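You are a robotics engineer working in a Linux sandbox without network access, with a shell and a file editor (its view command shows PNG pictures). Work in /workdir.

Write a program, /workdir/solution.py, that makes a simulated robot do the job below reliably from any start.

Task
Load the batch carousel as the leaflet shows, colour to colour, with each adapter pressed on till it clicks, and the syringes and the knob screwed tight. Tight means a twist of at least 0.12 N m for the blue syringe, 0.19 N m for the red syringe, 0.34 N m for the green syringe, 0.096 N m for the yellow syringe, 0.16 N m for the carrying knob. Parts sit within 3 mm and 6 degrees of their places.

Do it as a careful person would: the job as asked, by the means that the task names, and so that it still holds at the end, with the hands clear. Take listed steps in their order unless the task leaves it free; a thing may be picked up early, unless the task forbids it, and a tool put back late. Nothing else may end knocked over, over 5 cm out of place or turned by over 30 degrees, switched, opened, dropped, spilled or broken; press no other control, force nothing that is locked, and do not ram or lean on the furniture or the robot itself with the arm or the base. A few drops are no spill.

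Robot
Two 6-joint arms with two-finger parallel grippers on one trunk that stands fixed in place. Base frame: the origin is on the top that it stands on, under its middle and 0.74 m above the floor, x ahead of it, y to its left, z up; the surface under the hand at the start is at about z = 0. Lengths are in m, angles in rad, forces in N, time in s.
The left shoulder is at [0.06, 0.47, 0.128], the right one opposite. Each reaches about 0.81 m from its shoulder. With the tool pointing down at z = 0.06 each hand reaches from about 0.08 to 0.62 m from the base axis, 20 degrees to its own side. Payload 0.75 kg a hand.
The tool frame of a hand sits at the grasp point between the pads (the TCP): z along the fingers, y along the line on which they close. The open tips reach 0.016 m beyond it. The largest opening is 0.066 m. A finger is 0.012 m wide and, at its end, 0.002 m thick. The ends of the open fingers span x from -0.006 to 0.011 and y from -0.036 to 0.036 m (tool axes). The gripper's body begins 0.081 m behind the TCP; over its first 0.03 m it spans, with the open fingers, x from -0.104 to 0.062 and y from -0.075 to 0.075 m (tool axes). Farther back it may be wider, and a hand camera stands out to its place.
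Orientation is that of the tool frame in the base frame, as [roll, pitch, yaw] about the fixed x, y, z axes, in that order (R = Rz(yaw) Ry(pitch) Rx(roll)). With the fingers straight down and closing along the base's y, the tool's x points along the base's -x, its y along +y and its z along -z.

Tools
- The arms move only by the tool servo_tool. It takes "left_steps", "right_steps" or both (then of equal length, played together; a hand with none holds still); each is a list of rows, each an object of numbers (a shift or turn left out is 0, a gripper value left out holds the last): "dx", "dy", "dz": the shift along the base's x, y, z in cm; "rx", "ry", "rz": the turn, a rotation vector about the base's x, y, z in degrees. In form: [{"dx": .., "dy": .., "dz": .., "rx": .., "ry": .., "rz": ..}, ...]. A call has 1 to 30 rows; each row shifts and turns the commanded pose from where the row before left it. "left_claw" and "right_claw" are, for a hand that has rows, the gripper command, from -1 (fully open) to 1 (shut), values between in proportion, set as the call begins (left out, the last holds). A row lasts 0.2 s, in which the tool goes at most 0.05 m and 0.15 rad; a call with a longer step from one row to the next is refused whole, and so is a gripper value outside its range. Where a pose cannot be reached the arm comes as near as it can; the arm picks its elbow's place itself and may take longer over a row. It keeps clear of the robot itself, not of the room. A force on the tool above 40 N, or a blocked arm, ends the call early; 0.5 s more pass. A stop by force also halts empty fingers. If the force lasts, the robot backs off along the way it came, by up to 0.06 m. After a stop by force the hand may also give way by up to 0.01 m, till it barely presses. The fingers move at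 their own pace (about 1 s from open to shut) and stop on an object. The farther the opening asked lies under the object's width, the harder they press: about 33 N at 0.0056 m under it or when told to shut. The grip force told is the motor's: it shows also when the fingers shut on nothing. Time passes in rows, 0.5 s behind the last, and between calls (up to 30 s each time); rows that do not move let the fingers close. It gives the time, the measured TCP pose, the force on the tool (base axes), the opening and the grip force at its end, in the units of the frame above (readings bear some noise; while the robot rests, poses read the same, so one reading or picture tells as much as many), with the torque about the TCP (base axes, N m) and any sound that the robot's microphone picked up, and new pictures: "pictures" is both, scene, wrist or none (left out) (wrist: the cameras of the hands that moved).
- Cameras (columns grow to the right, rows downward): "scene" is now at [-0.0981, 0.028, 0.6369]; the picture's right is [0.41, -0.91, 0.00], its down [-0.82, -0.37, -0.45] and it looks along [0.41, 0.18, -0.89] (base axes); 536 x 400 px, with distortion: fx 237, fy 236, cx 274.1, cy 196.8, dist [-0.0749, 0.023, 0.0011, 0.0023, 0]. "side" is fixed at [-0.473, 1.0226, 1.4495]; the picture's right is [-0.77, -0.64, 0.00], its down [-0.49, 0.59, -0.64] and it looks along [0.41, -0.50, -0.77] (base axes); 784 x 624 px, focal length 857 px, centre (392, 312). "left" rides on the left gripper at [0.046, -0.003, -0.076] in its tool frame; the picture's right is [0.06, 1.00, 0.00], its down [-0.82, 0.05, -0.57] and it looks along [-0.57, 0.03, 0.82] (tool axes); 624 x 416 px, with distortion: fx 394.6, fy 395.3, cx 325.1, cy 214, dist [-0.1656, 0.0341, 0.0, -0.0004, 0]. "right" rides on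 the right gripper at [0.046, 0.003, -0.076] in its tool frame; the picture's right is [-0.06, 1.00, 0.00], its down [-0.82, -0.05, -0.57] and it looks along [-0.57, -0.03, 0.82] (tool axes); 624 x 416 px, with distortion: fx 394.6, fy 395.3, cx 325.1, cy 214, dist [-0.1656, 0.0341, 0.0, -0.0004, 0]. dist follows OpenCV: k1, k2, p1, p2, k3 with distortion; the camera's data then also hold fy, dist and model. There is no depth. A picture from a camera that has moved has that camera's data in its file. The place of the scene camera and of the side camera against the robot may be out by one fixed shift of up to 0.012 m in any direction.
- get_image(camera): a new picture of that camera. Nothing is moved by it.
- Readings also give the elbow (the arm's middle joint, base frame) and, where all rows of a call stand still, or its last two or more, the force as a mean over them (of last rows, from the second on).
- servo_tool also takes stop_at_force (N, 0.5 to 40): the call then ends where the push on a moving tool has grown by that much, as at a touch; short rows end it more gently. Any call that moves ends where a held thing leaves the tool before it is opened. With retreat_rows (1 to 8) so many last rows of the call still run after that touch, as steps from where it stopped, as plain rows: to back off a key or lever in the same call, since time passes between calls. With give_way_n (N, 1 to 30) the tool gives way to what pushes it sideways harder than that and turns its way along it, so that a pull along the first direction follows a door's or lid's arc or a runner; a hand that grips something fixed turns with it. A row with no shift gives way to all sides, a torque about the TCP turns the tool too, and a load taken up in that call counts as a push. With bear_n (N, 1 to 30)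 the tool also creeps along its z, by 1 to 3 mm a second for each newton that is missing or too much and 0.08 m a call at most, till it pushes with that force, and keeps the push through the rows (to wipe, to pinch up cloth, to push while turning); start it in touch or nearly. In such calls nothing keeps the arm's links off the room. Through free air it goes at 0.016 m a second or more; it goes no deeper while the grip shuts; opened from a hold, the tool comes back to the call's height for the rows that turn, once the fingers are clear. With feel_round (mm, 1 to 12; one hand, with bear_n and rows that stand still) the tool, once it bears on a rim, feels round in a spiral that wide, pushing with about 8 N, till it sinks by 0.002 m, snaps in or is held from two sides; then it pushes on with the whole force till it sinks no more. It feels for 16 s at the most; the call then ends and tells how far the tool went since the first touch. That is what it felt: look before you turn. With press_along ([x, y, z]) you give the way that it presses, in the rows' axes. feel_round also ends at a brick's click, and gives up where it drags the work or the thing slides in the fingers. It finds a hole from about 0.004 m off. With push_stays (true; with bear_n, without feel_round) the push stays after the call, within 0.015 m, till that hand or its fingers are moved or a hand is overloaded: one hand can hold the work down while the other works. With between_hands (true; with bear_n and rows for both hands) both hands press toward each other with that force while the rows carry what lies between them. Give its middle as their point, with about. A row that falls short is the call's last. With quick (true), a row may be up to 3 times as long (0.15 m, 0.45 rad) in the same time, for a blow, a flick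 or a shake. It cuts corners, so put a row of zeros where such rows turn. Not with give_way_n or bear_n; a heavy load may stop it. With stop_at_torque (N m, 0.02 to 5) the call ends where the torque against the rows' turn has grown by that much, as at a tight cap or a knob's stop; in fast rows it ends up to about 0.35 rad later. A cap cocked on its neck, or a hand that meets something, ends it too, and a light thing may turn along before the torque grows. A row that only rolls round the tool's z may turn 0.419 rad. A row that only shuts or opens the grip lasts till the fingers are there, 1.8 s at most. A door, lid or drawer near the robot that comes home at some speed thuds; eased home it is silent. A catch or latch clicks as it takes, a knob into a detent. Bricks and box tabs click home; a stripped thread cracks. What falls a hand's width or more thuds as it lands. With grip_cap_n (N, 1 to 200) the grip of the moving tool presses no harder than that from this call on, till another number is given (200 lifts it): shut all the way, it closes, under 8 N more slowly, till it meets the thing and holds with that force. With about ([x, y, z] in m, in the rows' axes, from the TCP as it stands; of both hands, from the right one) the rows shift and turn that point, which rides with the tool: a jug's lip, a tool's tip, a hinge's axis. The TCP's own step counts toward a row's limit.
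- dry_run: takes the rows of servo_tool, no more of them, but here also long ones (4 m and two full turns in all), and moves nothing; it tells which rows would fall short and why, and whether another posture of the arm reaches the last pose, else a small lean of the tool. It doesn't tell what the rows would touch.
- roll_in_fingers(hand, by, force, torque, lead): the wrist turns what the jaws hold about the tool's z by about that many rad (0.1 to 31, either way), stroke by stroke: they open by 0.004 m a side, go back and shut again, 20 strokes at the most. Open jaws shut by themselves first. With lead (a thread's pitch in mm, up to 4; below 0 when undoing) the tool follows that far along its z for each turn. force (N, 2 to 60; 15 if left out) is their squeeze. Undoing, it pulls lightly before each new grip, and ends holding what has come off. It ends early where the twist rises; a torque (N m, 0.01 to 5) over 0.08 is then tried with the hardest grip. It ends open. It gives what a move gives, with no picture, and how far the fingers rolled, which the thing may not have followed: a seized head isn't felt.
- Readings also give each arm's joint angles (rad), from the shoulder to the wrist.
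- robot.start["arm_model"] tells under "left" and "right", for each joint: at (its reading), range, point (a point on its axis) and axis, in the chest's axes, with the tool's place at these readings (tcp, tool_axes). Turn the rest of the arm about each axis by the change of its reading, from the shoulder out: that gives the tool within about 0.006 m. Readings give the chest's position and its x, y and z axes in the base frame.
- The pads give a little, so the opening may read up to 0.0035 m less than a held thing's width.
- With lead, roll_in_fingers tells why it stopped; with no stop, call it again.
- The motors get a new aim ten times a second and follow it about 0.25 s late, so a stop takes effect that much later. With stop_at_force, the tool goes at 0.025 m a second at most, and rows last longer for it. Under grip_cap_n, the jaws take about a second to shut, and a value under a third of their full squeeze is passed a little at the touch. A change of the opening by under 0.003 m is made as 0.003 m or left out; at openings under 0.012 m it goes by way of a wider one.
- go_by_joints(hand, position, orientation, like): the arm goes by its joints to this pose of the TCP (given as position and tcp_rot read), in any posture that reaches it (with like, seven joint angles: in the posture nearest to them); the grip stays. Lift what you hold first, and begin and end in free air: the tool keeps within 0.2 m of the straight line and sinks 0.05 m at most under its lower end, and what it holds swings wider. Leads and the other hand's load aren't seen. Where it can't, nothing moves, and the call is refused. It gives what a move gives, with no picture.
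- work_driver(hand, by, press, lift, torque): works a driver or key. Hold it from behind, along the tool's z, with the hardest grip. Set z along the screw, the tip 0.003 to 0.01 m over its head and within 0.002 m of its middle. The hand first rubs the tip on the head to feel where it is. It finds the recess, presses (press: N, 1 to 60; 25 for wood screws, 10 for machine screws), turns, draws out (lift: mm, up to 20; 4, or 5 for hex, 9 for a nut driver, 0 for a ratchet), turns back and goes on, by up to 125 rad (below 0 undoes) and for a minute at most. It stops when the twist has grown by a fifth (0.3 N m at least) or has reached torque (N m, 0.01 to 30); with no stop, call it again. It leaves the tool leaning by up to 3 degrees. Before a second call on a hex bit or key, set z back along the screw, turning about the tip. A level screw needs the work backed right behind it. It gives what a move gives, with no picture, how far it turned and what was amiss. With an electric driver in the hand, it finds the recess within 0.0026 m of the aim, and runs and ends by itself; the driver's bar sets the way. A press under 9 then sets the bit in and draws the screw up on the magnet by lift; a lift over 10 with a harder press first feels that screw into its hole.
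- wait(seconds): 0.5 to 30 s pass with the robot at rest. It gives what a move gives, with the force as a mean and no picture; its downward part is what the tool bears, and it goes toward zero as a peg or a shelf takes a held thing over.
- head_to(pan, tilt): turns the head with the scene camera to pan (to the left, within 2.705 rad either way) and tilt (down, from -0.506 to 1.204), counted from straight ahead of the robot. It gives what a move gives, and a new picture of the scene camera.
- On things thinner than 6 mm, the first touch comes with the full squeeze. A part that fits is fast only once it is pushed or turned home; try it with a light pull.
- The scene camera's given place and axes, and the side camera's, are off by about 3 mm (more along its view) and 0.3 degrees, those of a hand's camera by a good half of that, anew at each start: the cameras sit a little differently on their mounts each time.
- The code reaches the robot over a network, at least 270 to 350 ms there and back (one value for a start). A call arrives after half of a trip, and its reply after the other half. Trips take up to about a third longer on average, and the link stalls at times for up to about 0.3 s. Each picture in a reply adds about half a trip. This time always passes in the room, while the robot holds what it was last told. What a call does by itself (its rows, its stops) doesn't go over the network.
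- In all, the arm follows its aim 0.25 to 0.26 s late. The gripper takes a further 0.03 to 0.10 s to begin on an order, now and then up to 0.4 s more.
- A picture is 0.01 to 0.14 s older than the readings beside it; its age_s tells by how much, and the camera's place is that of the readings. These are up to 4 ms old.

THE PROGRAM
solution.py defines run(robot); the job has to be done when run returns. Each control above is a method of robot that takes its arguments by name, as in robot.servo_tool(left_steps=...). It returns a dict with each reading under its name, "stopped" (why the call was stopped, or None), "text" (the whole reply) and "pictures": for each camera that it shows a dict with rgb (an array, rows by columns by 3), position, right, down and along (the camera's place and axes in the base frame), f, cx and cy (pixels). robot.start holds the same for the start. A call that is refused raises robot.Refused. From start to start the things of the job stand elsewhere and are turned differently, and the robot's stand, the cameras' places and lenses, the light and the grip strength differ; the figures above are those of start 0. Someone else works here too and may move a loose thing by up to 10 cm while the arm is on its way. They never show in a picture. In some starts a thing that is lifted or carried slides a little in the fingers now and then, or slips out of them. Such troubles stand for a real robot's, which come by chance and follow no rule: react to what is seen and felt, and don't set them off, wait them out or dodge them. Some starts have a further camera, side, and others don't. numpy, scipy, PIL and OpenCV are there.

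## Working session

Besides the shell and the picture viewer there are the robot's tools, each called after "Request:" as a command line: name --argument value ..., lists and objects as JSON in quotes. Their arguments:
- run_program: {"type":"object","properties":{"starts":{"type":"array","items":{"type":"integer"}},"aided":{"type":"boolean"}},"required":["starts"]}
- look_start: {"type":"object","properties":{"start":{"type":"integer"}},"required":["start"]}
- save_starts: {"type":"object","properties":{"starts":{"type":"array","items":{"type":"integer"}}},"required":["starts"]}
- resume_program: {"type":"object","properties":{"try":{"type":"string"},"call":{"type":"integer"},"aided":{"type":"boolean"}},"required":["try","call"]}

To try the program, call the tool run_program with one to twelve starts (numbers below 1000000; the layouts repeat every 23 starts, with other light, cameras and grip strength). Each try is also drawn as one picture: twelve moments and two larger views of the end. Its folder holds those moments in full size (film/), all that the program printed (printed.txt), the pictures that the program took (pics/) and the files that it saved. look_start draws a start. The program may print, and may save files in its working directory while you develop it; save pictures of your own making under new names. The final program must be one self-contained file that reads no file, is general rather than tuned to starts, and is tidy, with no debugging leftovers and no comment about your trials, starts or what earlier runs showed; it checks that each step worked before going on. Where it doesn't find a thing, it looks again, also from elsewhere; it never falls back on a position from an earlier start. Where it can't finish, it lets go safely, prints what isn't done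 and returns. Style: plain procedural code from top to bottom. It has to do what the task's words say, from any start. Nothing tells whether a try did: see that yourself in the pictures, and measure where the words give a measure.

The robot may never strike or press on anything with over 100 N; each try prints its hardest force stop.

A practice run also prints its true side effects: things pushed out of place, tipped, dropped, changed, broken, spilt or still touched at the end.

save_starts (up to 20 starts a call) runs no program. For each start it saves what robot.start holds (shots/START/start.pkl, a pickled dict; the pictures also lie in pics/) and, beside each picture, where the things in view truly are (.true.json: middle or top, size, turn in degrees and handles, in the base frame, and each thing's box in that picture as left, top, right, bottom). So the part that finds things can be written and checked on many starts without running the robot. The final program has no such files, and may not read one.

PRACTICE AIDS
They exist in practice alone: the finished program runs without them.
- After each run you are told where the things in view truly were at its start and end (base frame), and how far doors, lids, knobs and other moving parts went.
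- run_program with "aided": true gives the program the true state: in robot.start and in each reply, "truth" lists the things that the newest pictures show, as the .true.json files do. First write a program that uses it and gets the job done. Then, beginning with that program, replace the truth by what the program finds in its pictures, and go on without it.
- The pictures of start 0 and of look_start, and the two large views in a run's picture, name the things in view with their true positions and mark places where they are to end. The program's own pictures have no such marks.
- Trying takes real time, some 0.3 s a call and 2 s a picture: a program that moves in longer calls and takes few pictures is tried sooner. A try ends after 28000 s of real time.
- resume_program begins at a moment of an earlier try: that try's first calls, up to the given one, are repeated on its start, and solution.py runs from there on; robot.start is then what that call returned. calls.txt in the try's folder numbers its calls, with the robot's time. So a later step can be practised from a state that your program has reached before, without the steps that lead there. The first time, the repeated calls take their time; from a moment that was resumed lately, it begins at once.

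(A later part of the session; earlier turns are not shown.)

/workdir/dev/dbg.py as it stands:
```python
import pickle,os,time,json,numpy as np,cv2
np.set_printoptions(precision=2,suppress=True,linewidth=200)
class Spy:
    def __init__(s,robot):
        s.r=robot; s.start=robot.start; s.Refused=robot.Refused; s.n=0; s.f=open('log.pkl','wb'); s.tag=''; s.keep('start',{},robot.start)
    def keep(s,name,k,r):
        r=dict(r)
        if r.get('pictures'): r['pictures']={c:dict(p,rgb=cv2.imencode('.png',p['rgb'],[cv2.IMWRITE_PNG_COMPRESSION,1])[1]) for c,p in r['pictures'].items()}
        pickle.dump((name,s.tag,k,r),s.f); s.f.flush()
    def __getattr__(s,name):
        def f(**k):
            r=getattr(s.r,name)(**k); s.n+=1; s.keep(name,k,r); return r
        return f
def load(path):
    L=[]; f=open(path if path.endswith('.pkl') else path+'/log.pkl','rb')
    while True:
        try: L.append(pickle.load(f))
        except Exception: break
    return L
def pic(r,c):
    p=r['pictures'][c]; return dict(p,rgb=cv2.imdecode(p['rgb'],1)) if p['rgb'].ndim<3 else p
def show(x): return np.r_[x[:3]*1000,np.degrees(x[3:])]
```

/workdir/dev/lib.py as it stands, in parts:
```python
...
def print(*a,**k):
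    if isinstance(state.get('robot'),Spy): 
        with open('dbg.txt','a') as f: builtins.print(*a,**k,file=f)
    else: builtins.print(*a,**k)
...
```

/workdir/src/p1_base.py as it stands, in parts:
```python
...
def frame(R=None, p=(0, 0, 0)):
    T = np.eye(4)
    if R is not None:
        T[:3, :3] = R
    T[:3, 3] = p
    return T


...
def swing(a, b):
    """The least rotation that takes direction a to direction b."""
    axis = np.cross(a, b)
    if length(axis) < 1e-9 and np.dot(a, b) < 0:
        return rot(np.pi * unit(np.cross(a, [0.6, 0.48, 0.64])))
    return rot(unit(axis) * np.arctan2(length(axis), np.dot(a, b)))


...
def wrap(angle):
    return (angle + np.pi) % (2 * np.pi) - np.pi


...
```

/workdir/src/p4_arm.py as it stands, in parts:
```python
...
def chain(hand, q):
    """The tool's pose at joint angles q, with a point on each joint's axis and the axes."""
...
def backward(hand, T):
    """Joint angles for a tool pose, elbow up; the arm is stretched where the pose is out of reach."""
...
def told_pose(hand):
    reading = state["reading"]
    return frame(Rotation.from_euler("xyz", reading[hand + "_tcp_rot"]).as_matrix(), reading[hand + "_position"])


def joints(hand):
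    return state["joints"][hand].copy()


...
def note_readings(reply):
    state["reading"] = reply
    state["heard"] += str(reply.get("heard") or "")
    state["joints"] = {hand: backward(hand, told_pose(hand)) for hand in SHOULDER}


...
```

```bash
cd /workdir; cat src/p9_job.py; cat dev/lib.py
```

```text
# ---------------------------------------------------------------- the job

TIGHT = {"blue": 0.12, "red": 0.19, "green": 0.34, "yellow": 0.096, None: 0.16}
WRIST_END, WRIST_FRICTION = 2.9, 0.055


def seating_pose(part, wrist):
    """The tool pose that has a held part in place, with the last joint at about that angle."""
    T = seat_of(part) @ part["grip"]
    for _ in range(3):
        turn = rot_z(wrap(joints_for("left", T)[5] - wrist))
        T = seat_of(part) @ frame(turn) @ inv(seat_of(part)) @ T
    return T


def sits_straight(part):
    """Whether a part lies along the tool's z, so that rolling the wrist turns it on the spot."""
    pose = inv(part["grip"])
    return slant(pose) < 0.07 and length(apply(pose, [[0, 0, 0], UP * TOP_GRIP[part["kind"]][0]])[:, :2]).max() < 0.004


def plan_seat(part):
    """The angle of the last joint with which the left hand best puts its load in place, or None."""
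    kind, room = part["kind"], surroundings()
    if kind in SIDE_GRIPS and not sits_straight(part):
        return None
    if kind in ("knob", "syringe"):
        return -WRIST_END
    if slant(inv(part["grip"])) > np.radians(35):
        return None
    shape = hand_shape(width("left") + 0.014)

    def surcharge(wrist):
        T = seating_pose(part, wrist)
        poses = [T, raised(T, ENTRY[kind] + 0.03), backed(T, STAND_OFF)]
        outward = unit(seat_of(part)[:2, 3] - state["carousel"][:2, 3])
        return hardship("left", poses, shape, room, 0, 0.012, NOWHERE) + 0.1 * (1 - T[:2, 0] @ outward)

    plan = cheapest([(0, wrist) for wrist in np.arange(-2.6, 2.7, 0.2)], surcharge, 1.5)
    return plan and plan[0]


def fetch(part):
    """Gets a part into the left hand so that it can be put in place."""
    for _ in range(7):
        if not part["hand"]:
            pick_up(part)
        look_at_load(part)
        if part["hand"] == "left" and plan_seat(part) is not None:
            return
        from_top = slant(inv(part["grip"])) < 0.6
        if not (part["kind"] in SIDE_GRIPS and from_top == (part["hand"] == "left") and hand_over(part)):
            set_down(part)
    raise Trouble(f"the {part['name']} could not be gripped as needed")


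def bodies_at(part, pose):
    return placed(pose, bodies_of(part["kind"], part["colour"]))


def follow_carousel(view, reach=16):
    """Fits the carousel and what is on it anew to a picture; tells whether it was found about where it stood."""
    carousel = state["carousel"]
    seated = [body for part in state["parts"] if part["seated"] for body in bodies_at(part, inv(carousel) @ seat_of(part))]
    held = [body for part in state["parts"] if part["hand"] for body in bodies_at(part, pose_of(part))]
    pose, quality, count = fit_pose(view, CAROUSEL + seated, carousel, carousel, [0.003, 0.003, 0, 0, 0, 0.05], held,
                                    (reach, 10, 6, 3, 2))
    print("   carousel", show(six(inv(carousel) @ pose))[[0, 1, 5]].round(1), round(quality, 2), count)  #DBG
    if quality > 0.55 and count > 150:
        state["carousel"] = pose
    return quality > 0.5


def height_over_seat(part):
    return (inv(seat_of(part)) @ pose_of(part))[2, 3]


def lower_into_place(part, height):
    """Carries a part over its place and lowers it till its foot is asked to be at that height over its seat."""
    wrist, entry = plan_seat(part), ENTRY[part["kind"]]
    if wrist is None:
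        raise Trouble(f"the {part['name']} cannot be put in place as it is held")
    step_aside("right")
    travel_to("left", raised(seating_pose(part, wrist), entry + 0.03))
    follow_carousel(look_at_load(part))
    if plan_seat(part) is None:
        raise Trouble(f"the {part['name']} has slid in the fingers")
    T = seating_pose(part, wrist)
    go_straight("left", raised(T, entry + 0.008), within=0.0008)
    if entry > 0.01:
        go_straight("left", raised(T, entry - 0.006), speed=0.03)
        if height_over_seat(part) > entry - 0.002:
            raise Trouble(f"the {part['name']} stands on the rim")
    go_straight("left", raised(T, height), speed=0.03)
    print("   lowered", (inv(seat_of(part)) @ pose_of(part))[:3, 3].round(4) * 1000, state["reading"]["left_contact_force"], state["heard"], state["robot"].n)  #DBG


def sits_right(view, part):
    """Whether a picture shows a part in its place."""
    seat = seat_of(part)
    pose, quality, count = fit_pose(view, bodies_of(part["kind"], part["colour"]), seat, seat,
                                    [0.002, 0.002, 0.002, 0.02, 0.02, 0], known_bodies(part), (10, 6, 3, 2))
    miss = six(inv(seat) @ pose)
    print("   seated", part["name"], show(miss).round(1), round(quality, 2), count)  #DBG
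    return quality > 0.5 and count > 25 and length(miss[:2]) < 0.0035 and abs(miss[2]) < 0.003 and lean_of(small(miss)) < 0.1


def leave_in_place(part):
    """Lets go of a part on the carousel and looks whether it sits right."""
    part.update(hand=None, seated=True)
    let_go("left")
    set_fingers("left", OPENING)
    tag("seated " + part["name"])  #DBG
    if not (sits_right(snap("left"), part)
            or any(sits_right(view, part) for view in look_at(middle_of(part["kind"], seat_of(part)), 2))):
        lose(part)
        raise Trouble(f"the {part['name']} does not sit right")
    part["done"] = True


def twist():
    """The torque with which the left wrist's motor screws, as a mean of some readings."""
    torques = [ask("wait", seconds=0.5)["left_ft_torque"] for _ in range(2)]
    return -np.mean(torques, axis=0) @ told_pose("left")[:3, 2]


def take_new_stroke(part):
    """Lets go of a part that is held fast, turns the wrist back by most of a turn and grips again."""
    set_fingers("left", 0.042)
    turn_wrist(-WRIST_END if part["kind"] == "knob" else joints("left")[5] - np.pi)
    set_fingers("left", 0)
    if abs(width("left") - part["width"]) > 0.005:
        raise Trouble(f"the {part['name']} was not gripped again")


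def screw_tight(part, strokes):
    """Screws a part on till it bottoms, and then in small steps till the twist is reached."""
    for _ in range(strokes):
        if turn_wrist(WRIST_END, 0.07, stop_at_torque=0.08):
            break
        take_new_stroke(part)
    else:
        raise Trouble(f"the {part['name']} does not get tight")
    print("   bottomed", _, np.degrees(joints("left")[5]).round(), state["robot"].n)  #DBG
    if joints("left")[5] > WRIST_END - 0.8:
        take_new_stroke(part)
    needed, twists = TIGHT[part["colour"]] + WRIST_FRICTION, [0.0]
    while twists[-1] < needed + 0.075 and len(twists) < 28:
        turn_wrist(aimed("left")[5] + 0.028, 0.015)
        twists.append(twist())
    print("   twists", np.round(twists, 2).tolist(), width("left"), width("right"), state["heard"], state["robot"].n)  #DBG
    turn_wrist(joints("left")[5] - 0.01)
    if max(twists) < needed + 0.02:
        raise Trouble(f"the {part['name']} slips before it is tight")
    part["tight"] = True


def load_knob(part):
    if part["seated"]:
        T = seat_of(part) @ grip_at(TOP_GRIP["knob"][0], 0, 0)
        T = spun(T, -WRIST_END - joints_for("left", T)[5])
        set_fingers("left", OPENING)
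        travel_to("left", raised(T, STAND_OFF))
        go_straight("left", raised(T, 0.003), within=0.001)
        if not closes_on("left", TOP_GRIP["knob"][1]):
            lose(part)
            raise Trouble("the knob is not on its stud")
        take("left", part, raised(seat_of(part), 0.003))
        go_straight("left", raised(T, -0.002), speed=0.03)
    else:
        fetch(part)
        lower_into_place(part, 0.0005)
    part.update(hand=None, seated=True)
    screw_tight(part, 9)
    let_go("left")
    set_fingers("left", OPENING)
    for view in look_at(middle_of("knob", seat_of(part)), 3):
        if follow_carousel(view, 30) and sits_right(view, part):
            part["done"] = True
            return
    raise Trouble("the knob does not sit right")


def load_cup_or_vial(part):
    fetch(part)
    lower_into_place(part, -0.002)
    if height_over_seat(part) > 0.003:
        raise Trouble(f"the {part['name']} did not go in")
    leave_in_place(part)


def load_adapter(part):
    fetch(part)
    state["heard"] = ""
    lower_into_place(part, -0.002)
    for _ in range(4):
        if state["heard"]:
            break
        go_straight("left", raised(tool("left"), -0.003), speed=0.03)
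        print("   press", round(height_over_seat(part) * 1000, 1), state["reading"]["left_contact_force"], state["heard"])  #DBG
    if not state["heard"]:
        raise Trouble(f"the {part['name']} did not click")
    leave_in_place(part)


def start_thread(part):
    """Screws a syringe nearly home on its adapter and lifts it; the adapter and the vial have to come along."""
    lower_into_place(part, -0.001)
    if height_over_seat(part) > 0.0055:
        raise Trouble(f"the {part['name']} did not go over its adapter's stud")
    turn_wrist(WRIST_END, 0.1)
    print("   threaded", (inv(seat_of(part)) @ pose_of(part))[:3, 3].round(4) * 1000, state["reading"]["left_contact_force"], state["robot"].n)  #DBG
    below = [p for p in state["parts"] if p["colour"] == part["colour"] and p["kind"] in ("vial", "adapter")]
    state["parts"] = [p for p in state["parts"] if not any(p is gone for gone in below)]
    part["kind"] = "stack"
    T = seating_pose(part, joints("left")[5])
    go_straight("left", raised(T, 0.004), speed=0.03, within=0.001)
    go_straight("left", raised(T, ENTRY["stack"] + 0.025), speed=0.04)
    tag("lifted " + part["name"])  #DBG
    view, bodies = snap("left"), bodies_of("stack", part["colour"])
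    along, behind = (fit_pose(view, bodies[1:], pose, pose, [0.001] * 3 + [0.01] * 3,
                              placed(pose_of(part), bodies[:1]) + known_bodies(part), (6, 4, 2))[1]
                     for pose in (pose_of(part), seat_of(part)))
    print("   lifted", round(along, 2), round(behind, 2))  #DBG
    if behind > along:
        part["kind"] = "syringe"
        state["parts"] += below
        raise Trouble(f"the {part['name']}'s thread did not catch")


def load_syringe(part):
    """A vial would turn in its cup, so the right hand holds the adapter in the air while the left tightens."""
    fetch(part)
    if part["kind"] == "syringe":
        start_thread(part)
    if not part["tight"]:
        skirt = SEAT["adapter"] - SEAT["syringe"] + 0.007
        grips = [grip_at(skirt, np.pi / 2, spin, 0) for spin in angles(15)]
        if meet(part, grips, 0.05) is None or not closes_on("right", TOP_GRIP["adapter"][1]):
            raise Trouble(f"the right hand did not get hold of the {part['colour']} adapter")
        screw_tight(part, 4)
        let_go("right")
        step_aside("right")
        fetch(part)
    lower_into_place(part, -0.002)
    if height_over_seat(part) > 0.003:
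        raise Trouble(f"the {part['colour']} vial did not go back into its cup")
    leave_in_place(part)


def recover():
    """After a failed step: notes what has been dropped, and brings both hands into free air."""
    ask("wait", seconds=1.0)
    for hand in sorted(SHOULDER, key=lambda hand: load_of(hand) is not None):
        part = load_of(hand)
        if part and width(hand) < part["width"] - 0.006:
            lose(part)
            part = None
        shape = hand_shape(width(hand), part)
        try:
            if clearance(hand, [joints(hand)], shape, surroundings(), 0.01)[0] > 0.02:
                continue
            if part:
                go_straight(hand, raised(tool(hand), 0.035), speed=0.05)
            else:
                let_go(hand, 0.05)
        except Trouble as trouble:
            print(trouble)


STEPS = (("knob", load_knob), ("cup", load_cup_or_vial), ("vial", load_cup_or_vial), ("adapter", load_adapter),
         ("syringe", load_syringe))


def do_step(step, load):
    """Loads all parts of one step of the leaflet, the far places first; one that fails gets more tries later."""
    def ready(part):
        earlier = [name for name, _ in STEPS[1:[name for name, _ in STEPS].index(step)]]
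        return all(p["done"] for p in state["parts"] if p["colour"] == part["colour"] and p["kind"] in earlier)

    queue = [part for part in state["parts"] if part["name"].endswith(step) and not part["done"] and ready(part)]
    queue.sort(key=lambda part: -length(seat_of(part)[:3, 3] - SHOULDER["left"]))
    while queue:
        part = queue.pop(0)
        print(part["name"], state["robot"].n, round(state["reading"]["time"]))  #DBG
        keep()  #DBG
        try:
            load(part)
        except Trouble as trouble:
            print(trouble)
            state["troubles"].append(f'{state["robot"].n} {trouble}')  #DBG
            recover()
            part["failures"] += 1
            if part["failures"] < 7:
                queue.insert(0 if part["hand"] or part["kind"] == "stack" else len(queue), part)
            elif part["hand"]:
                set_down(part)


def get_ready(robot):
    """Calibrates both hands on the carousel and finds the parts."""
    note_readings(robot.start)
    for hand in SHOULDER:
        T = told_pose(hand)
        state["aim"][hand] = frame(swing(T[:3, 2], -UP) @ T[:3, :3], T[:3, 3])
    for hand in ("right", "left"):
        follow(hand, joint_line(joints(hand), aside(hand)))
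    tag("scene")  #DBG
    state["carousel"] = find_carousel(make_view(ask("get_image", camera="scene")["pictures"]["scene"]))
    if state["carousel"] is None:
        raise Trouble("the carousel is nowhere to be seen")
    for hand in SHOULDER:
        if not calibrate(hand):
            raise Trouble(f"the {hand} hand does not see the carousel")
    survey()
    print("missing", [p["name"] for p in state["parts"] if p["pose"] is None], "sockets", len(state["sockets"]))  #DBG


def run(robot):
    state.update(robot=robot, heard="", aim={}, mounts={hand: [] for hand in SHOULDER}, errors={hand: np.zeros(15) for hand in SHOULDER}, sockets=[],
                 upright=np.zeros((0, 3)),
                 parts=[new_part("knob")] + [new_part(step, colour) for step, _ in STEPS[1:] for colour in COLOURS])
    try:
        get_ready(robot)
        for step, load in STEPS:
            do_step(step, load)
        step_aside("left")
    except Trouble as trouble:
        print(trouble)
    left_over = [part["name"] for part in state["parts"] if not part["done"]]
    print("Not done: " + ", ".join(left_over) if left_over else "The carousel is loaded.")
import sys,glob; sys.path.insert(0,'/workdir/dev')
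from dbg import *
import builtins,traceback
for _f in sorted(glob.glob('/workdir/src/p[1-9]*.py')): exec(compile(open(_f).read(),_f,'exec'))
job_run=run; del run
def mounts(L):
    state.setdefault('heard',''); note_readings(L[0][3]); state['mount']={h:inv(told_pose(h))@make_view(pic(L[0][3],h))['pose'] for h in SHOULDER}
def view_of(r,h,errors=None,opening=.066):
    v=make_view(pic(r,h))
    if h=='scene': return v
    errors=np.zeros(15) if errors is None else errors
    v['mount']=state['mount'][h]; v['joints']=backward(h,v['pose']@inv(v['mount']))
    v['pose']=camera_pose(h,v,errors); v['in_tool']=small(errors[9:])@v['mount']; v['free']=distance_from_fingers(v,opening)
    return v
def draw(view,bodies,use=None,sc=2,im=None,col=(255,0,255)):
    if im is None: im=cv2.resize(np.clip(view['image'],0,255).astype(np.uint8)[:,:,::-1],None,fx=sc,fy=sc,interpolation=cv2.INTER_CUBIC).copy()
    if bodies:
        for p in edges(view,bodies,use or len(bodies))['pixels']:
            cv2.circle(im,(int(((p[0]+.5)*sc-.5)*16),int(((p[1]+.5)*sc-.5)*16)),12,col,-1,cv2.LINE_AA,4)
    return im
def tag(t):
    if 'robot' in state: state['robot'].tag=t
def keep(): pickle.dump({k:v for k,v in state.items() if k not in('robot','log')},open(f'state_{state["robot"].n}.pkl','wb'))
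def resume(robot,p):
    state.update(pickle.load(open('/workdir/runs/'+p+'.pkl','rb'))); state['robot']=Spy(robot); state['robot'].n=int(p.split('_')[-1]); state['troubles']=[]
def named(n): return next(p for p in state['parts'] if p['name']==n)
def print(*a,**k):
    if isinstance(state.get('robot'),Spy): 
        with open('dbg.txt','a') as f: builtins.print(*a,**k,file=f)
    else: builtins.print(*a,**k)
def summary():
    builtins.print('left over',[p['name'] for p in state['parts'] if not p['done']],'cpu',round(time.process_time()),'troubles',[t[:90] for t in state['troubles']])
def whole(robot):
    state['troubles']=[]
    try: job_run(Spy(robot))
    except Exception: builtins.print(traceback.format_exc()[-900:])
    summary()
def rest(robot,p):
    resume(robot,p)
    try:
        for step,ld in STEPS: do_step(step,ld)
        step_aside('left')
    except Exception: builtins.print(traceback.format_exc()[-900:])
    summary()
```

```bash
cd /workdir; cat dev/dbg.py; for d in runs/025_*; do echo $d; ls -l --time-style=full-iso $d | awk '{print $7,$9}' | sort | sed -n '2p;$p'; done; du -sh runs; df -h . | tail -1; nproc; cat runs/025_start0/dbg.txt | head -120
```

```text
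import pickle,os,time,json,numpy as np,cv2
np.set_printoptions(precision=2,suppress=True,linewidth=200)
class Spy:
    def __init__(s,robot):
        s.r=robot; s.start=robot.start; s.Refused=robot.Refused; s.n=0; s.f=open('log.pkl','wb'); s.tag=''; s.keep('start',{},robot.start)
    def keep(s,name,k,r):
        r=dict(r)
        if r.get('pictures'): r['pictures']={c:dict(p,rgb=cv2.imencode('.png',p['rgb'],[cv2.IMWRITE_PNG_COMPRESSION,1])[1]) for c,p in r['pictures'].items()}
        pickle.dump((name,s.tag,k,r),s.f); s.f.flush()
    def __getattr__(s,name):
        def f(**k):
            r=getattr(s.r,name)(**k); s.n+=1; s.keep(name,k,r); return r
        return f
def load(path):
    L=[]; f=open(path if path.endswith('.pkl') else path+'/log.pkl','rb')
    while True:
        try: L.append(pickle.load(f))
        except Exception: break
    return L
def pic(r,c):
    p=r['pictures'][c]; return dict(p,rgb=cv2.imdecode(p['rgb'],1)) if p['rgb'].ndim<3 else p
def show(x): return np.r_[x[:3]*1000,np.degrees(x[3:])]
runs/025_start0
00:00:00.000000000 calls.txt
13:53:13.505307353 film
runs/025_start12
00:00:00.000000000 calls.txt
14:13:16.081358075 film
runs/025_start14
00:00:00.000000000 calls.txt
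14:01:23.985328040 film
1.6G	runs
/dev/vda        252G  3.1G   79G   4% /
2
calibrated left 7 0.73
calibrated right 4 0.24
missing [] sockets 4
knob 67 158
   see knob [ 5.8 -3.  -2. ] 12.5 84.0 0.92 225
   see knob [-1.4  0.2 -0.4] 12.0 85.0 0.85 222
   pick right cost 0.26 slant 5.0 open 32 71
   see knob [-0.2  0.2  2.3] 14.3 84.0 0.85 326
   held [ 0.4 -1.1 -0.6 -0.   0.3 -0.3] 0.77 0.72 216 width 0.0163 32.9
   meet [319. -26. 131.] [74. 67.] 0.26 85
   held [ 0.1 -0.  -0.  -0.   0.2 -0.2] 0.59 0.61 215 width 0.0163 33.4
   detour left 3 0.19 [99. 38.]
   air [ 0.9  1.5  0.6  0.5 -0.5 -0. ] 0.74 112
   air [ 0.4  1.1 -1.2  0.4 -0.1  0. ] 0.65 153
   held [-0.1  0.8  0.5 -2.3  1.   0. ] 0.7 0.96 130 width 0.0281 32.8
   detour left 3 0.11 [238.  28.]
   held [-0.2 -0.2  0.2 -0.1  0.1 -0. ] 0.87 0.87 134 width 0.0281 32.7
   carousel [-0.3  0.2  0. ] 0.9 341
   lowered [ 0.4 -1.8  4.8] [-7.4, 10.0, 6.4]  114
   bottomed 6 5.0 158
   twists [0.0, 0.06, 0.2, 0.26, 0.26, 0.27, 0.3] 0.0281 0.0302  176
   carousel [-1.8  5.4 -4.6] 0.95 624
   seated knob [ 0.1 -0.1 -2.6  0.   0.  -0. ] 1.0 52
green cup 182 526
   detour left 3 1.07 [136.  20.]
   see green cup [-0.4 -0.3 -0.3] 12.7 0.0 0.98 121
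   pick left cost 0.04 slant 0.0 open 56 185
   see green cup [-0.1  0.2  0. ] 12.7 0.0 0.97 187
   held [-0.4  2.1 -0.1  0.1 -0.1 -0. ] 0.99 0.99 143 width 0.0404 33.1
no clear way for the left arm
green cup 198 567
   held [-0.   0.  -0.   0.1 -0.   0. ] 0.99 0.99 143 width 0.0403 33.3
no clear way for the left arm
green cup 200 578
   held [-0.   0.  -0.   0.1 -0.   0. ] 1.0 0.99 143 width 0.0403 32.6
no clear way for the left arm
green cup 202 589
   held [-0. -0.  0.  0. -0.  0.] 1.0 0.99 142 width 0.0403 32.6
no clear way for the left arm
green cup 204 600
   held [-0.  0. -0.  0. -0.  0.] 1.0 0.99 142 width 0.0403 32.8
no clear way for the left arm
green cup 206 611
   held [-0.  0. -0.  0. -0. -0.] 1.0 1.0 144 width 0.0403 32.6
no clear way for the left arm
green cup 208 622
   held [-0. -0.  0.  0. -0.  0.] 0.99 1.0 142 width 0.0403 32.8
no clear way for the left arm
   set down [161. 107.   0.] 0.0 0.42
   detour left 5 2.27 [33. 48.]
yellow cup 219 659
   see yellow cup [-0.3 -1.1 -0.3] 12.7 0.0 0.98 109
   pick left cost 0.25 slant 0.0 open 56 222
   see yellow cup [ 0.2 -0.1 -0.2] 12.5 0.0 0.97 191
   held [ 0.7 -0.1 -0.4  0.1 -0.  -0. ] 0.99 0.98 169 width 0.0408 33.4
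   detour left 3 0.15 [40. 27.]
   held [-0.  0. -0.  0.  0. -0.] 0.77 0.77 162 width 0.0408 32.9
   carousel [-0.8 -0.3  0.1] 0.88 610
   lowered [-1.2 -0.4 -0.4] [-1.0, 1.5, 1.5]  242
   seated yellow cup [-0.9  0.  -0.5  0.1  0.1  0. ] 1.0 43
red cup 246 708
   detour left 3 0.32 [36. 39.]
   see red cup [ 0.4 -0.6 -0.2] 12.8 0.0 0.98 120
   pick left cost 0.11 slant 0.0 open 56 249
   see red cup [-0.3  0.2  0.3] 13.1 0.0 0.99 191
   held [0.2 0.5 0.2 0.2 0.  0. ] 1.0 1.0 148 width 0.0408 32.9
   detour left 4 1.26 [36. 17.]
   held [ 0.  -0.  -0.  -0.  -0.1 -0. ] 0.74 0.73 170 width 0.0408 32.3
   carousel [ 1.1 -0.1 -0.1] 0.94 652
   lowered [ 1.2  0.2 -0.1] [-0.3, 0.7, -0.5]  265
   seated red cup [-0.1 -0.1  0.   0.   0.   0. ] 1.0 21
   seated red cup [ 0.  0.  0. -0.  0.  0.] 0.0 0
   seated red cup [ 0.3 -0.4 -0.   0.   0.  -0. ] 1.0 15
the red cup does not sit right
blue cup 274 768
   see blue cup [ 0.   0.8 -0.5] 12.5 0.0 0.98 129
   pick left cost 0.12 slant 0.0 open 56 276
   see blue cup [ 0.3 -0.1 -0.1] 12.4 0.0 0.99 190
   held [-0.9  0.5 -0.  -0.3 -0.  -0. ] 0.98 0.97 146 width 0.0408 32.8
   held [ 0.   0.   0.   0.  -0.1  0. ] 0.75 0.73 149 width 0.0408 33.2
   carousel [-0.5  0.4 -0.1] 0.82 581
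   lowered [ 0.9  0.9 -0.4] [0.0, -2.0, 6.4]  293
   seated blue cup [ 1.3  0.9 -1.3  0.5  0.3  0. ] 1.0 52
red cup 297 807
   found red cup [334. 256.  29.] 180.0 0.89
   detour left 3 0.77 [33. 35.]
   see red cup [-0.  -0.3  0.1] 29.1 180.0 0.98 60
   pick left cost 4.3 slant 45.0 open 56 304
   see red cup [-0.1  0.3  0.2] 29.3 180.0 0.66 122
   width 0.0557
the red cup was not gripped
red cup 317 854
   detour left 3 0.39 [34. 53.]
   found red cup [333. 257.  31.] 0.0 0.89
   detour left 3 0.11 [31. 32.]
   see red cup [0.3 0.3 0. ] 31.0 0.0 0.0 0
   detour left 3 0.16 [31. 53.]
   found red cup [333. 257.  31.] 0.0 0.89
   detour left 3 0.11 [33. 32.]
   see red cup [0.7 0.3 0. ] 31.0 0.0 0.0 0
   detour left 3 0.16 [32. 53.]
   found red cup [334. 257.  31.] 0.0 0.89
   detour left 3 0.11 [33. 33.]
   see red cup [ 0.1 -0.1  0. ] 31.0 0.0 0.0 0
   detour left 3 0.16 [32. 53.]
   found red cup [333. 257.  31.] 0.0 0.89
   detour left 3 0.1 [31. 32.]
   see red cup [ 0.1 -0.   0. ] 31.0 0.0 0.0 0
   detour left 3 0.16 [31. 53.]
   found red cup [333. 257.  31.] 0.0 0.89
   detour left 3 0.11 [33. 32.]
   see red cup [ 0.3  0.2 -0. ] 31.0 0.0 0.0 0
the red cup could not be approached
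red cup 359 988
   detour left 3 0.17 [31. 53.]
   found red cup [334. 257.  31.] 0.0 0.89
   detour left 3 0.11 [34. 33.]
   see red cup [0.2 0.1 0. ] 31.0 0.0 0.0 0
   detour left 3 0.13 [32. 53.]
   found red cup [334. 257.  31.] 0.0 0.89
```

```bash
cd /workdir; cat dev/t7.py; ls runs | tr '\n' ' '; echo; cd dev; for r in 025_start0 025_start12 025_start14; do python3 t7.py $r 2>&1 | tail -12; done
```

```text
from lib import *
for run in sys.argv[1:]:
  L=load('/workdir/runs/'+run)
  for i,(n,t,k,r) in enumerate(L):
    if n=='get_image' and 'syringe' in t and t.split()[0] in('lifted','held','meet','seated'):
        c=t.split()[1]; tr={x['name']:x for x in r['truth']}
        v,a=tr.get(c+' vial'),tr.get(c+' vial adapter')
        if v and a and (v['centre'][2]>.06 or t[0]=='s'): 
            s=tr.get(c+' syringe')
            print(run,i,t,[x and x['tilt'] for x in (v,a,s)],round(length(np.array(v['centre'])-a['centre'])*1000,1), s and np.degrees(np.arccos(unit(np.array(a['centre'])-v['centre'])@unit(np.array(s['centre'])-a['centre']))).round(1))
003_start7 004_start2 005_start2 005_start25 006_start10 006_start17 006_start28 006_start5 007_start17 008_start17 009_start17 010_start17 011_start17 012_start17 013_start17 014_start17 015_start0 015_start1 015_start11 015_start12 015_start13 015_start14 015_start15 015_start3 015_start4 015_start6 015_start8 015_start9 016_start17 017_start23 017_start24 017_start25 017_start26 017_start27 017_start28 017_start29 017_start30 017_start31 017_start32 017_start33 017_start34 018_start12 018_start14 019_start12 020_start12 021_start14 022_start14 023_start14 024_start14 025_start0 025_start12 025_start14 026_start0 026_start14 027_start14 028_start14 029_start14 030_start14 
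025_start0 698 meet yellow syringe [67, 69, None] 34.7 None
025_start0 704 meet yellow syringe [67, 69, None] 34.0 None
025_start0 726 held yellow syringe [68, 70, None] 34.4 None
025_start0 729 held yellow syringe [2, 0, None] 34.0 None
025_start0 737 seated yellow syringe [0, 2, None] 34.0 None
025_start0 793 lifted blue syringe [1, 1, 1] 34.0 2.0
025_start0 798 held blue syringe [64, 64, 64] 33.2 1.3
025_start0 800 meet blue syringe [64, 64, 64] 34.1 0.9
025_start0 806 meet blue syringe [64, 64, 64] 33.8 2.2
025_start0 826 held blue syringe [64, 64, 64] 34.3 0.7
025_start0 829 held blue syringe [1, 0, 0] 33.0 0.0
025_start0 840 seated blue syringe [0, 1, 1] 33.0 2.5
025_start12 892 meet blue syringe [67, 68, 68] 33.4 2.5
025_start12 895 meet blue syringe [67, 68, 68] 33.4 2.5
025_start12 912 held blue syringe [68, 68, 68] 34.2 1.4
025_start12 915 held blue syringe [1, 1, 1] 34.0 1.7
025_start12 926 seated blue syringe [0, 0, 0] 34.0 0.0
025_start12 993 lifted red syringe [0, 1, 1] 34.0 1.0
025_start12 998 held red syringe [57, 58, 58] 33.9 2.2
025_start12 1001 meet red syringe [57, 58, 58] 33.9 2.2
025_start12 1007 meet red syringe [57, 58, 58] 33.9 2.2
025_start12 1030 held red syringe [56, 58, 58] 34.0 2.4
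025_start12 1032 held red syringe [1, 1, 1] 34.0 1.0
025_start12 1040 seated red syringe [0, 1, 1] 33.0 0.7
025_start14 923 meet yellow syringe [67, 68, None] 33.7 None
025_start14 929 meet yellow syringe [67, 68, None] 33.7 None
025_start14 944 held yellow syringe [67, 68, None] 34.1 None
025_start14 947 held yellow syringe [1, 0, None] 34.0 None
025_start14 956 seated yellow syringe [0, 1, None] 33.0 None
025_start14 1007 lifted blue syringe [0, 1, 1] 34.0 1.7
025_start14 1013 held blue syringe [58, 58, 58] 33.3 1.9
025_start14 1016 meet blue syringe [58, 58, 58] 34.1 1.4
025_start14 1020 meet blue syringe [58, 58, 58] 34.2 1.3
025_start14 1038 held blue syringe [58, 58, 58] 34.1 2.1
025_start14 1041 held blue syringe [0, 0, 0] 34.0 0.0
025_start14 1051 seated blue syringe [0, 1, 1] 33.0 1.4
```

```bash
cd /workdir; grep -h -E "lowered|press|threaded|lifted|twists|bottomed|seated" runs/025_start14/dbg.txt | cut -c1-170 | head -90
```

```text
   lowered [-0.6  1.2  5.1] [-3.7, 5.8, 1.9]  113
   bottomed 6 -4.0 157
   twists [0.0, 0.09, 0.27, 0.26, 0.18, 0.22, 0.32] 0.0279 0.0304  175
   seated knob [-0.1  0.1 -3.  -0.  -0.  -0. ] 1.0 53
   seated knob [ 0.4  0.6 -3.2 -0.  -0.1 -0. ] 1.0 63
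   seated knob [ 0.6 -0.6 -3.4 -0.  -0.  -0. ] 1.0 64
   bottomed 0 -164.0 196
   twists [0.0, -0.16, 0.17, 0.38] 0.0285 0.0304  205
   seated knob [-0.1  0.2 -3.  -0.1 -0.  -0. ] 1.0 53
   seated knob [ 0.3  0.6 -3.1  0.1  0.   0. ] 0.97 61
   seated knob [ 0.6 -0.4 -3.1  0.  -0.1  0. ] 1.0 62
   bottomed 0 -163.0 225
   twists [0.0, -0.15, 0.15, 0.35] 0.0283 0.0304  234
   seated knob [-0.1  0.2 -3.1 -0.1 -0.  -0. ] 1.0 53
   seated knob [ 0.4  0.5 -2.8  0.1 -0.  -0. ] 1.0 61
   lowered [ 0.4  1.3 -0.4] [-1.5, 0.1, 3.4]  269
   seated green cup [ 1.1  0.4 -0.4 -0.2 -0.1  0. ] 1.0 39
   lowered [-0.3 -0.8 -0. ] [0.7, -2.2, 4.7]  296
   seated yellow cup [-0.3 -0.1 -0.6  0.   0.2  0. ] 1.0 26
   lowered [-0.3 -0.1  0.3] [-2.3, 1.9, 6.4]  325
   seated blue cup [ 0.6 -0.  -0.8 -0.  -0.2 -0. ] 1.0 34
   lowered [-0.3  1.1 -0. ] [-1.6, 3.9, 1.2]  351
   seated red cup [ 0.8  0.2 -0.5 -0.1 -0.1 -0. ] 1.0 49
   lowered [0.5 0.5 1.8] [-1.9, 3.7, 0.9]  377
   seated green vial [ 0.5 -0.2  1.7  0.4  0.   0. ] 0.7 91
   lowered [ 1.5 -0.5  1.5] [2.2, -4.8, 8.0]  409
   seated yellow vial [ 1.8  0.5  1.5  0.7 -0.1 -0. ] 0.97 91
   lowered [-0.7  1.5  1.7] [-5.0, 5.9, 5.1]  455
   seated red vial [ 1.3  0.7  1.9 -0.1 -0.1  0. ] 1.0 118
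   lowered [ 1.1 -0.1  1.1] [-4.3, 5.2, 2.4]  483
   seated blue vial [ 2.   0.   1.5  0.1 -0.1 -0. ] 0.82 90
   lowered [1.7 1.7 7.3] [1.5, -2.8, 8.4]  510
   press 5.9 [1.9, 0.0, 10.9] 
   press 2.0 [1.2, -0.3, 10.3] snap
   seated green adapter [ 1.4  0.8  2.7  0.9 -1.2 -0. ] 0.95 131
   lowered [3.  0.9 6.3] [-3.1, 3.5, 10.1]  540
   press 2.2 [-0.2, 1.9, 5.9] snap
   seated yellow adapter [ 1.5  0.2  2.9  0.6 -1.5  0. ] 1.0 129
   lowered [1.4 1.3 2.2] [-2.1, 1.8, 7.9] snap 582
   seated blue adapter [ 0.6 -0.   2.8  0.8 -1.5  0. ] 1.0 122
   lowered [1.  2.7 5. ] [4.0, -6.4, 9.5] snap 717
   threaded [-0.3  2.7  4.1] [6.8, -9.0, 9.1] 719
   lifted 0.77 0.01
   bottomed 1 -16.0 750
   twists [0.0, 0.06, 0.21, 0.37, 0.44, 0.47] 0.0159 0.0252 snap 765
   lowered [1.8 0.6 5.2] [1.5, -2.7, 8.6] snap 908
   threaded [-0.6  1.5  3.2] [1.6, -2.7, 7.2] 910
   lifted 0.87 0.0
   bottomed 0 -57.0 933
   twists [0.0, 0.1, 0.33] 0.0159 0.0261 snap 939
   lowered [1.6 0.6 2.4] [0.9, -0.6, 6.8] snap 952
   seated yellow syringe [-0.5  0.9  1.2 -0.  -1.4 -0. ] 0.59 51
   lowered [2.2 2.3 4.7] [1.8, -1.5, 8.8] snap 999
   threaded [1.7 1.9 2.7] [1.9, -0.8, 7.6] 1001
   lifted 0.73 0.0
   bottomed 0 -45.0 1026
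   twists [0.0, -0.01, 0.32] 0.0153 0.025 snap 1032
   lowered [0.4 0.7 2. ] [0.0, 0.0, 4.0] snap 1047
   seated blue syringe [ 0.1  0.9  0.3  0.3 -0.4 -0. ] 0.57 44
```

```bash
cd /workdir/dev; cat > t20.py <<'E'
from lib import *
for run in sys.argv[1:]:
  L=load('/workdir/runs/'+run); state['heard']=''
  note_readings(L[0][3]); h='left'; T=told_pose(h); aim=frame(swing(T[:3,2],-UP)@T[:3,:3],T[:3,3])
  rows=[]; prev=None
  for i,(n,t,k,r) in enumerate(L):
    if n!='servo_tool' or h+'_steps' not in k: continue
    note_readings(r)
    for s in k[h+'_steps']:
        aim=frame(rot(np.radians([s.get(a,0) for a in('rx','ry','rz')]))@aim[:3,:3],aim[:3,3]+np.array([s.get(a,0) for a in('dx','dy','dz')])/100)
    if r['stopped']: aim=told_pose(h); prev=None; continue
    q=joints(h); e=backward(h,aim)-q; e[5]=wrap(e[5])
    T,pts,ax=chain(h,q); F=np.array(r[h+'_contact_force']); M=np.array(r[h+'_ft_torque'])
    tau=np.array([a@(M+np.cross(T[:3,3]-p,F)) for p,a in zip(pts,ax)])
    if prev is not None and np.abs(q-prev[0])[:5].max()<0.1: rows.append(np.r_[e-prev[1],tau-prev[2],F[2]-prev[3]])
    prev=(q,e,tau,F[2])
  rows=np.array(rows); print(run,len(rows))
  for j in range(6):
    x,y=rows[:,j],rows[:,6+j]; k=(x@y)/(x@x); print(j,'K',round(-k,1),'inv',round(-(y@y)/(x@y),1),'corr',np.corrcoef(x,y)[0,1].round(2),'sd e',(x.std()*1000).round(1),'sd tau',y.std().round(2))
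E
python3 t20.py 025_start14 025_start12
```

```text
025_start14 413
0 K 9.7 inv 2428.6 corr -0.06 sd e 3.3 sd tau 0.5
1 K 82.5 inv 901.2 corr -0.29 sd e 4.3 sd tau 1.18
2 K 190.0 inv 1122.2 corr -0.41 sd e 5.1 sd tau 2.37
3 K 5.5 inv 861.5 corr -0.08 sd e 3.8 sd tau 0.26
4 K 70.9 inv 640.9 corr -0.33 sd e 5.5 sd tau 1.17
5 K 7.6 inv 11.4 corr -0.81 sd e 11.4 sd tau 0.11
025_start12 393
0 K 37.5 inv 380.1 corr -0.31 sd e 3.8 sd tau 0.45
1 K 74.0 inv 976.9 corr -0.27 sd e 3.8 sd tau 1.04
2 K 178.9 inv 1205.3 corr -0.39 sd e 4.1 sd tau 1.93
3 K 17.5 inv 234.0 corr -0.27 sd e 4.3 sd tau 0.28
4 K 73.4 inv 672.5 corr -0.33 sd e 4.7 sd tau 1.04
5 K 5.4 inv 14.6 corr -0.61 sd e 9.0 sd tau 0.08
```

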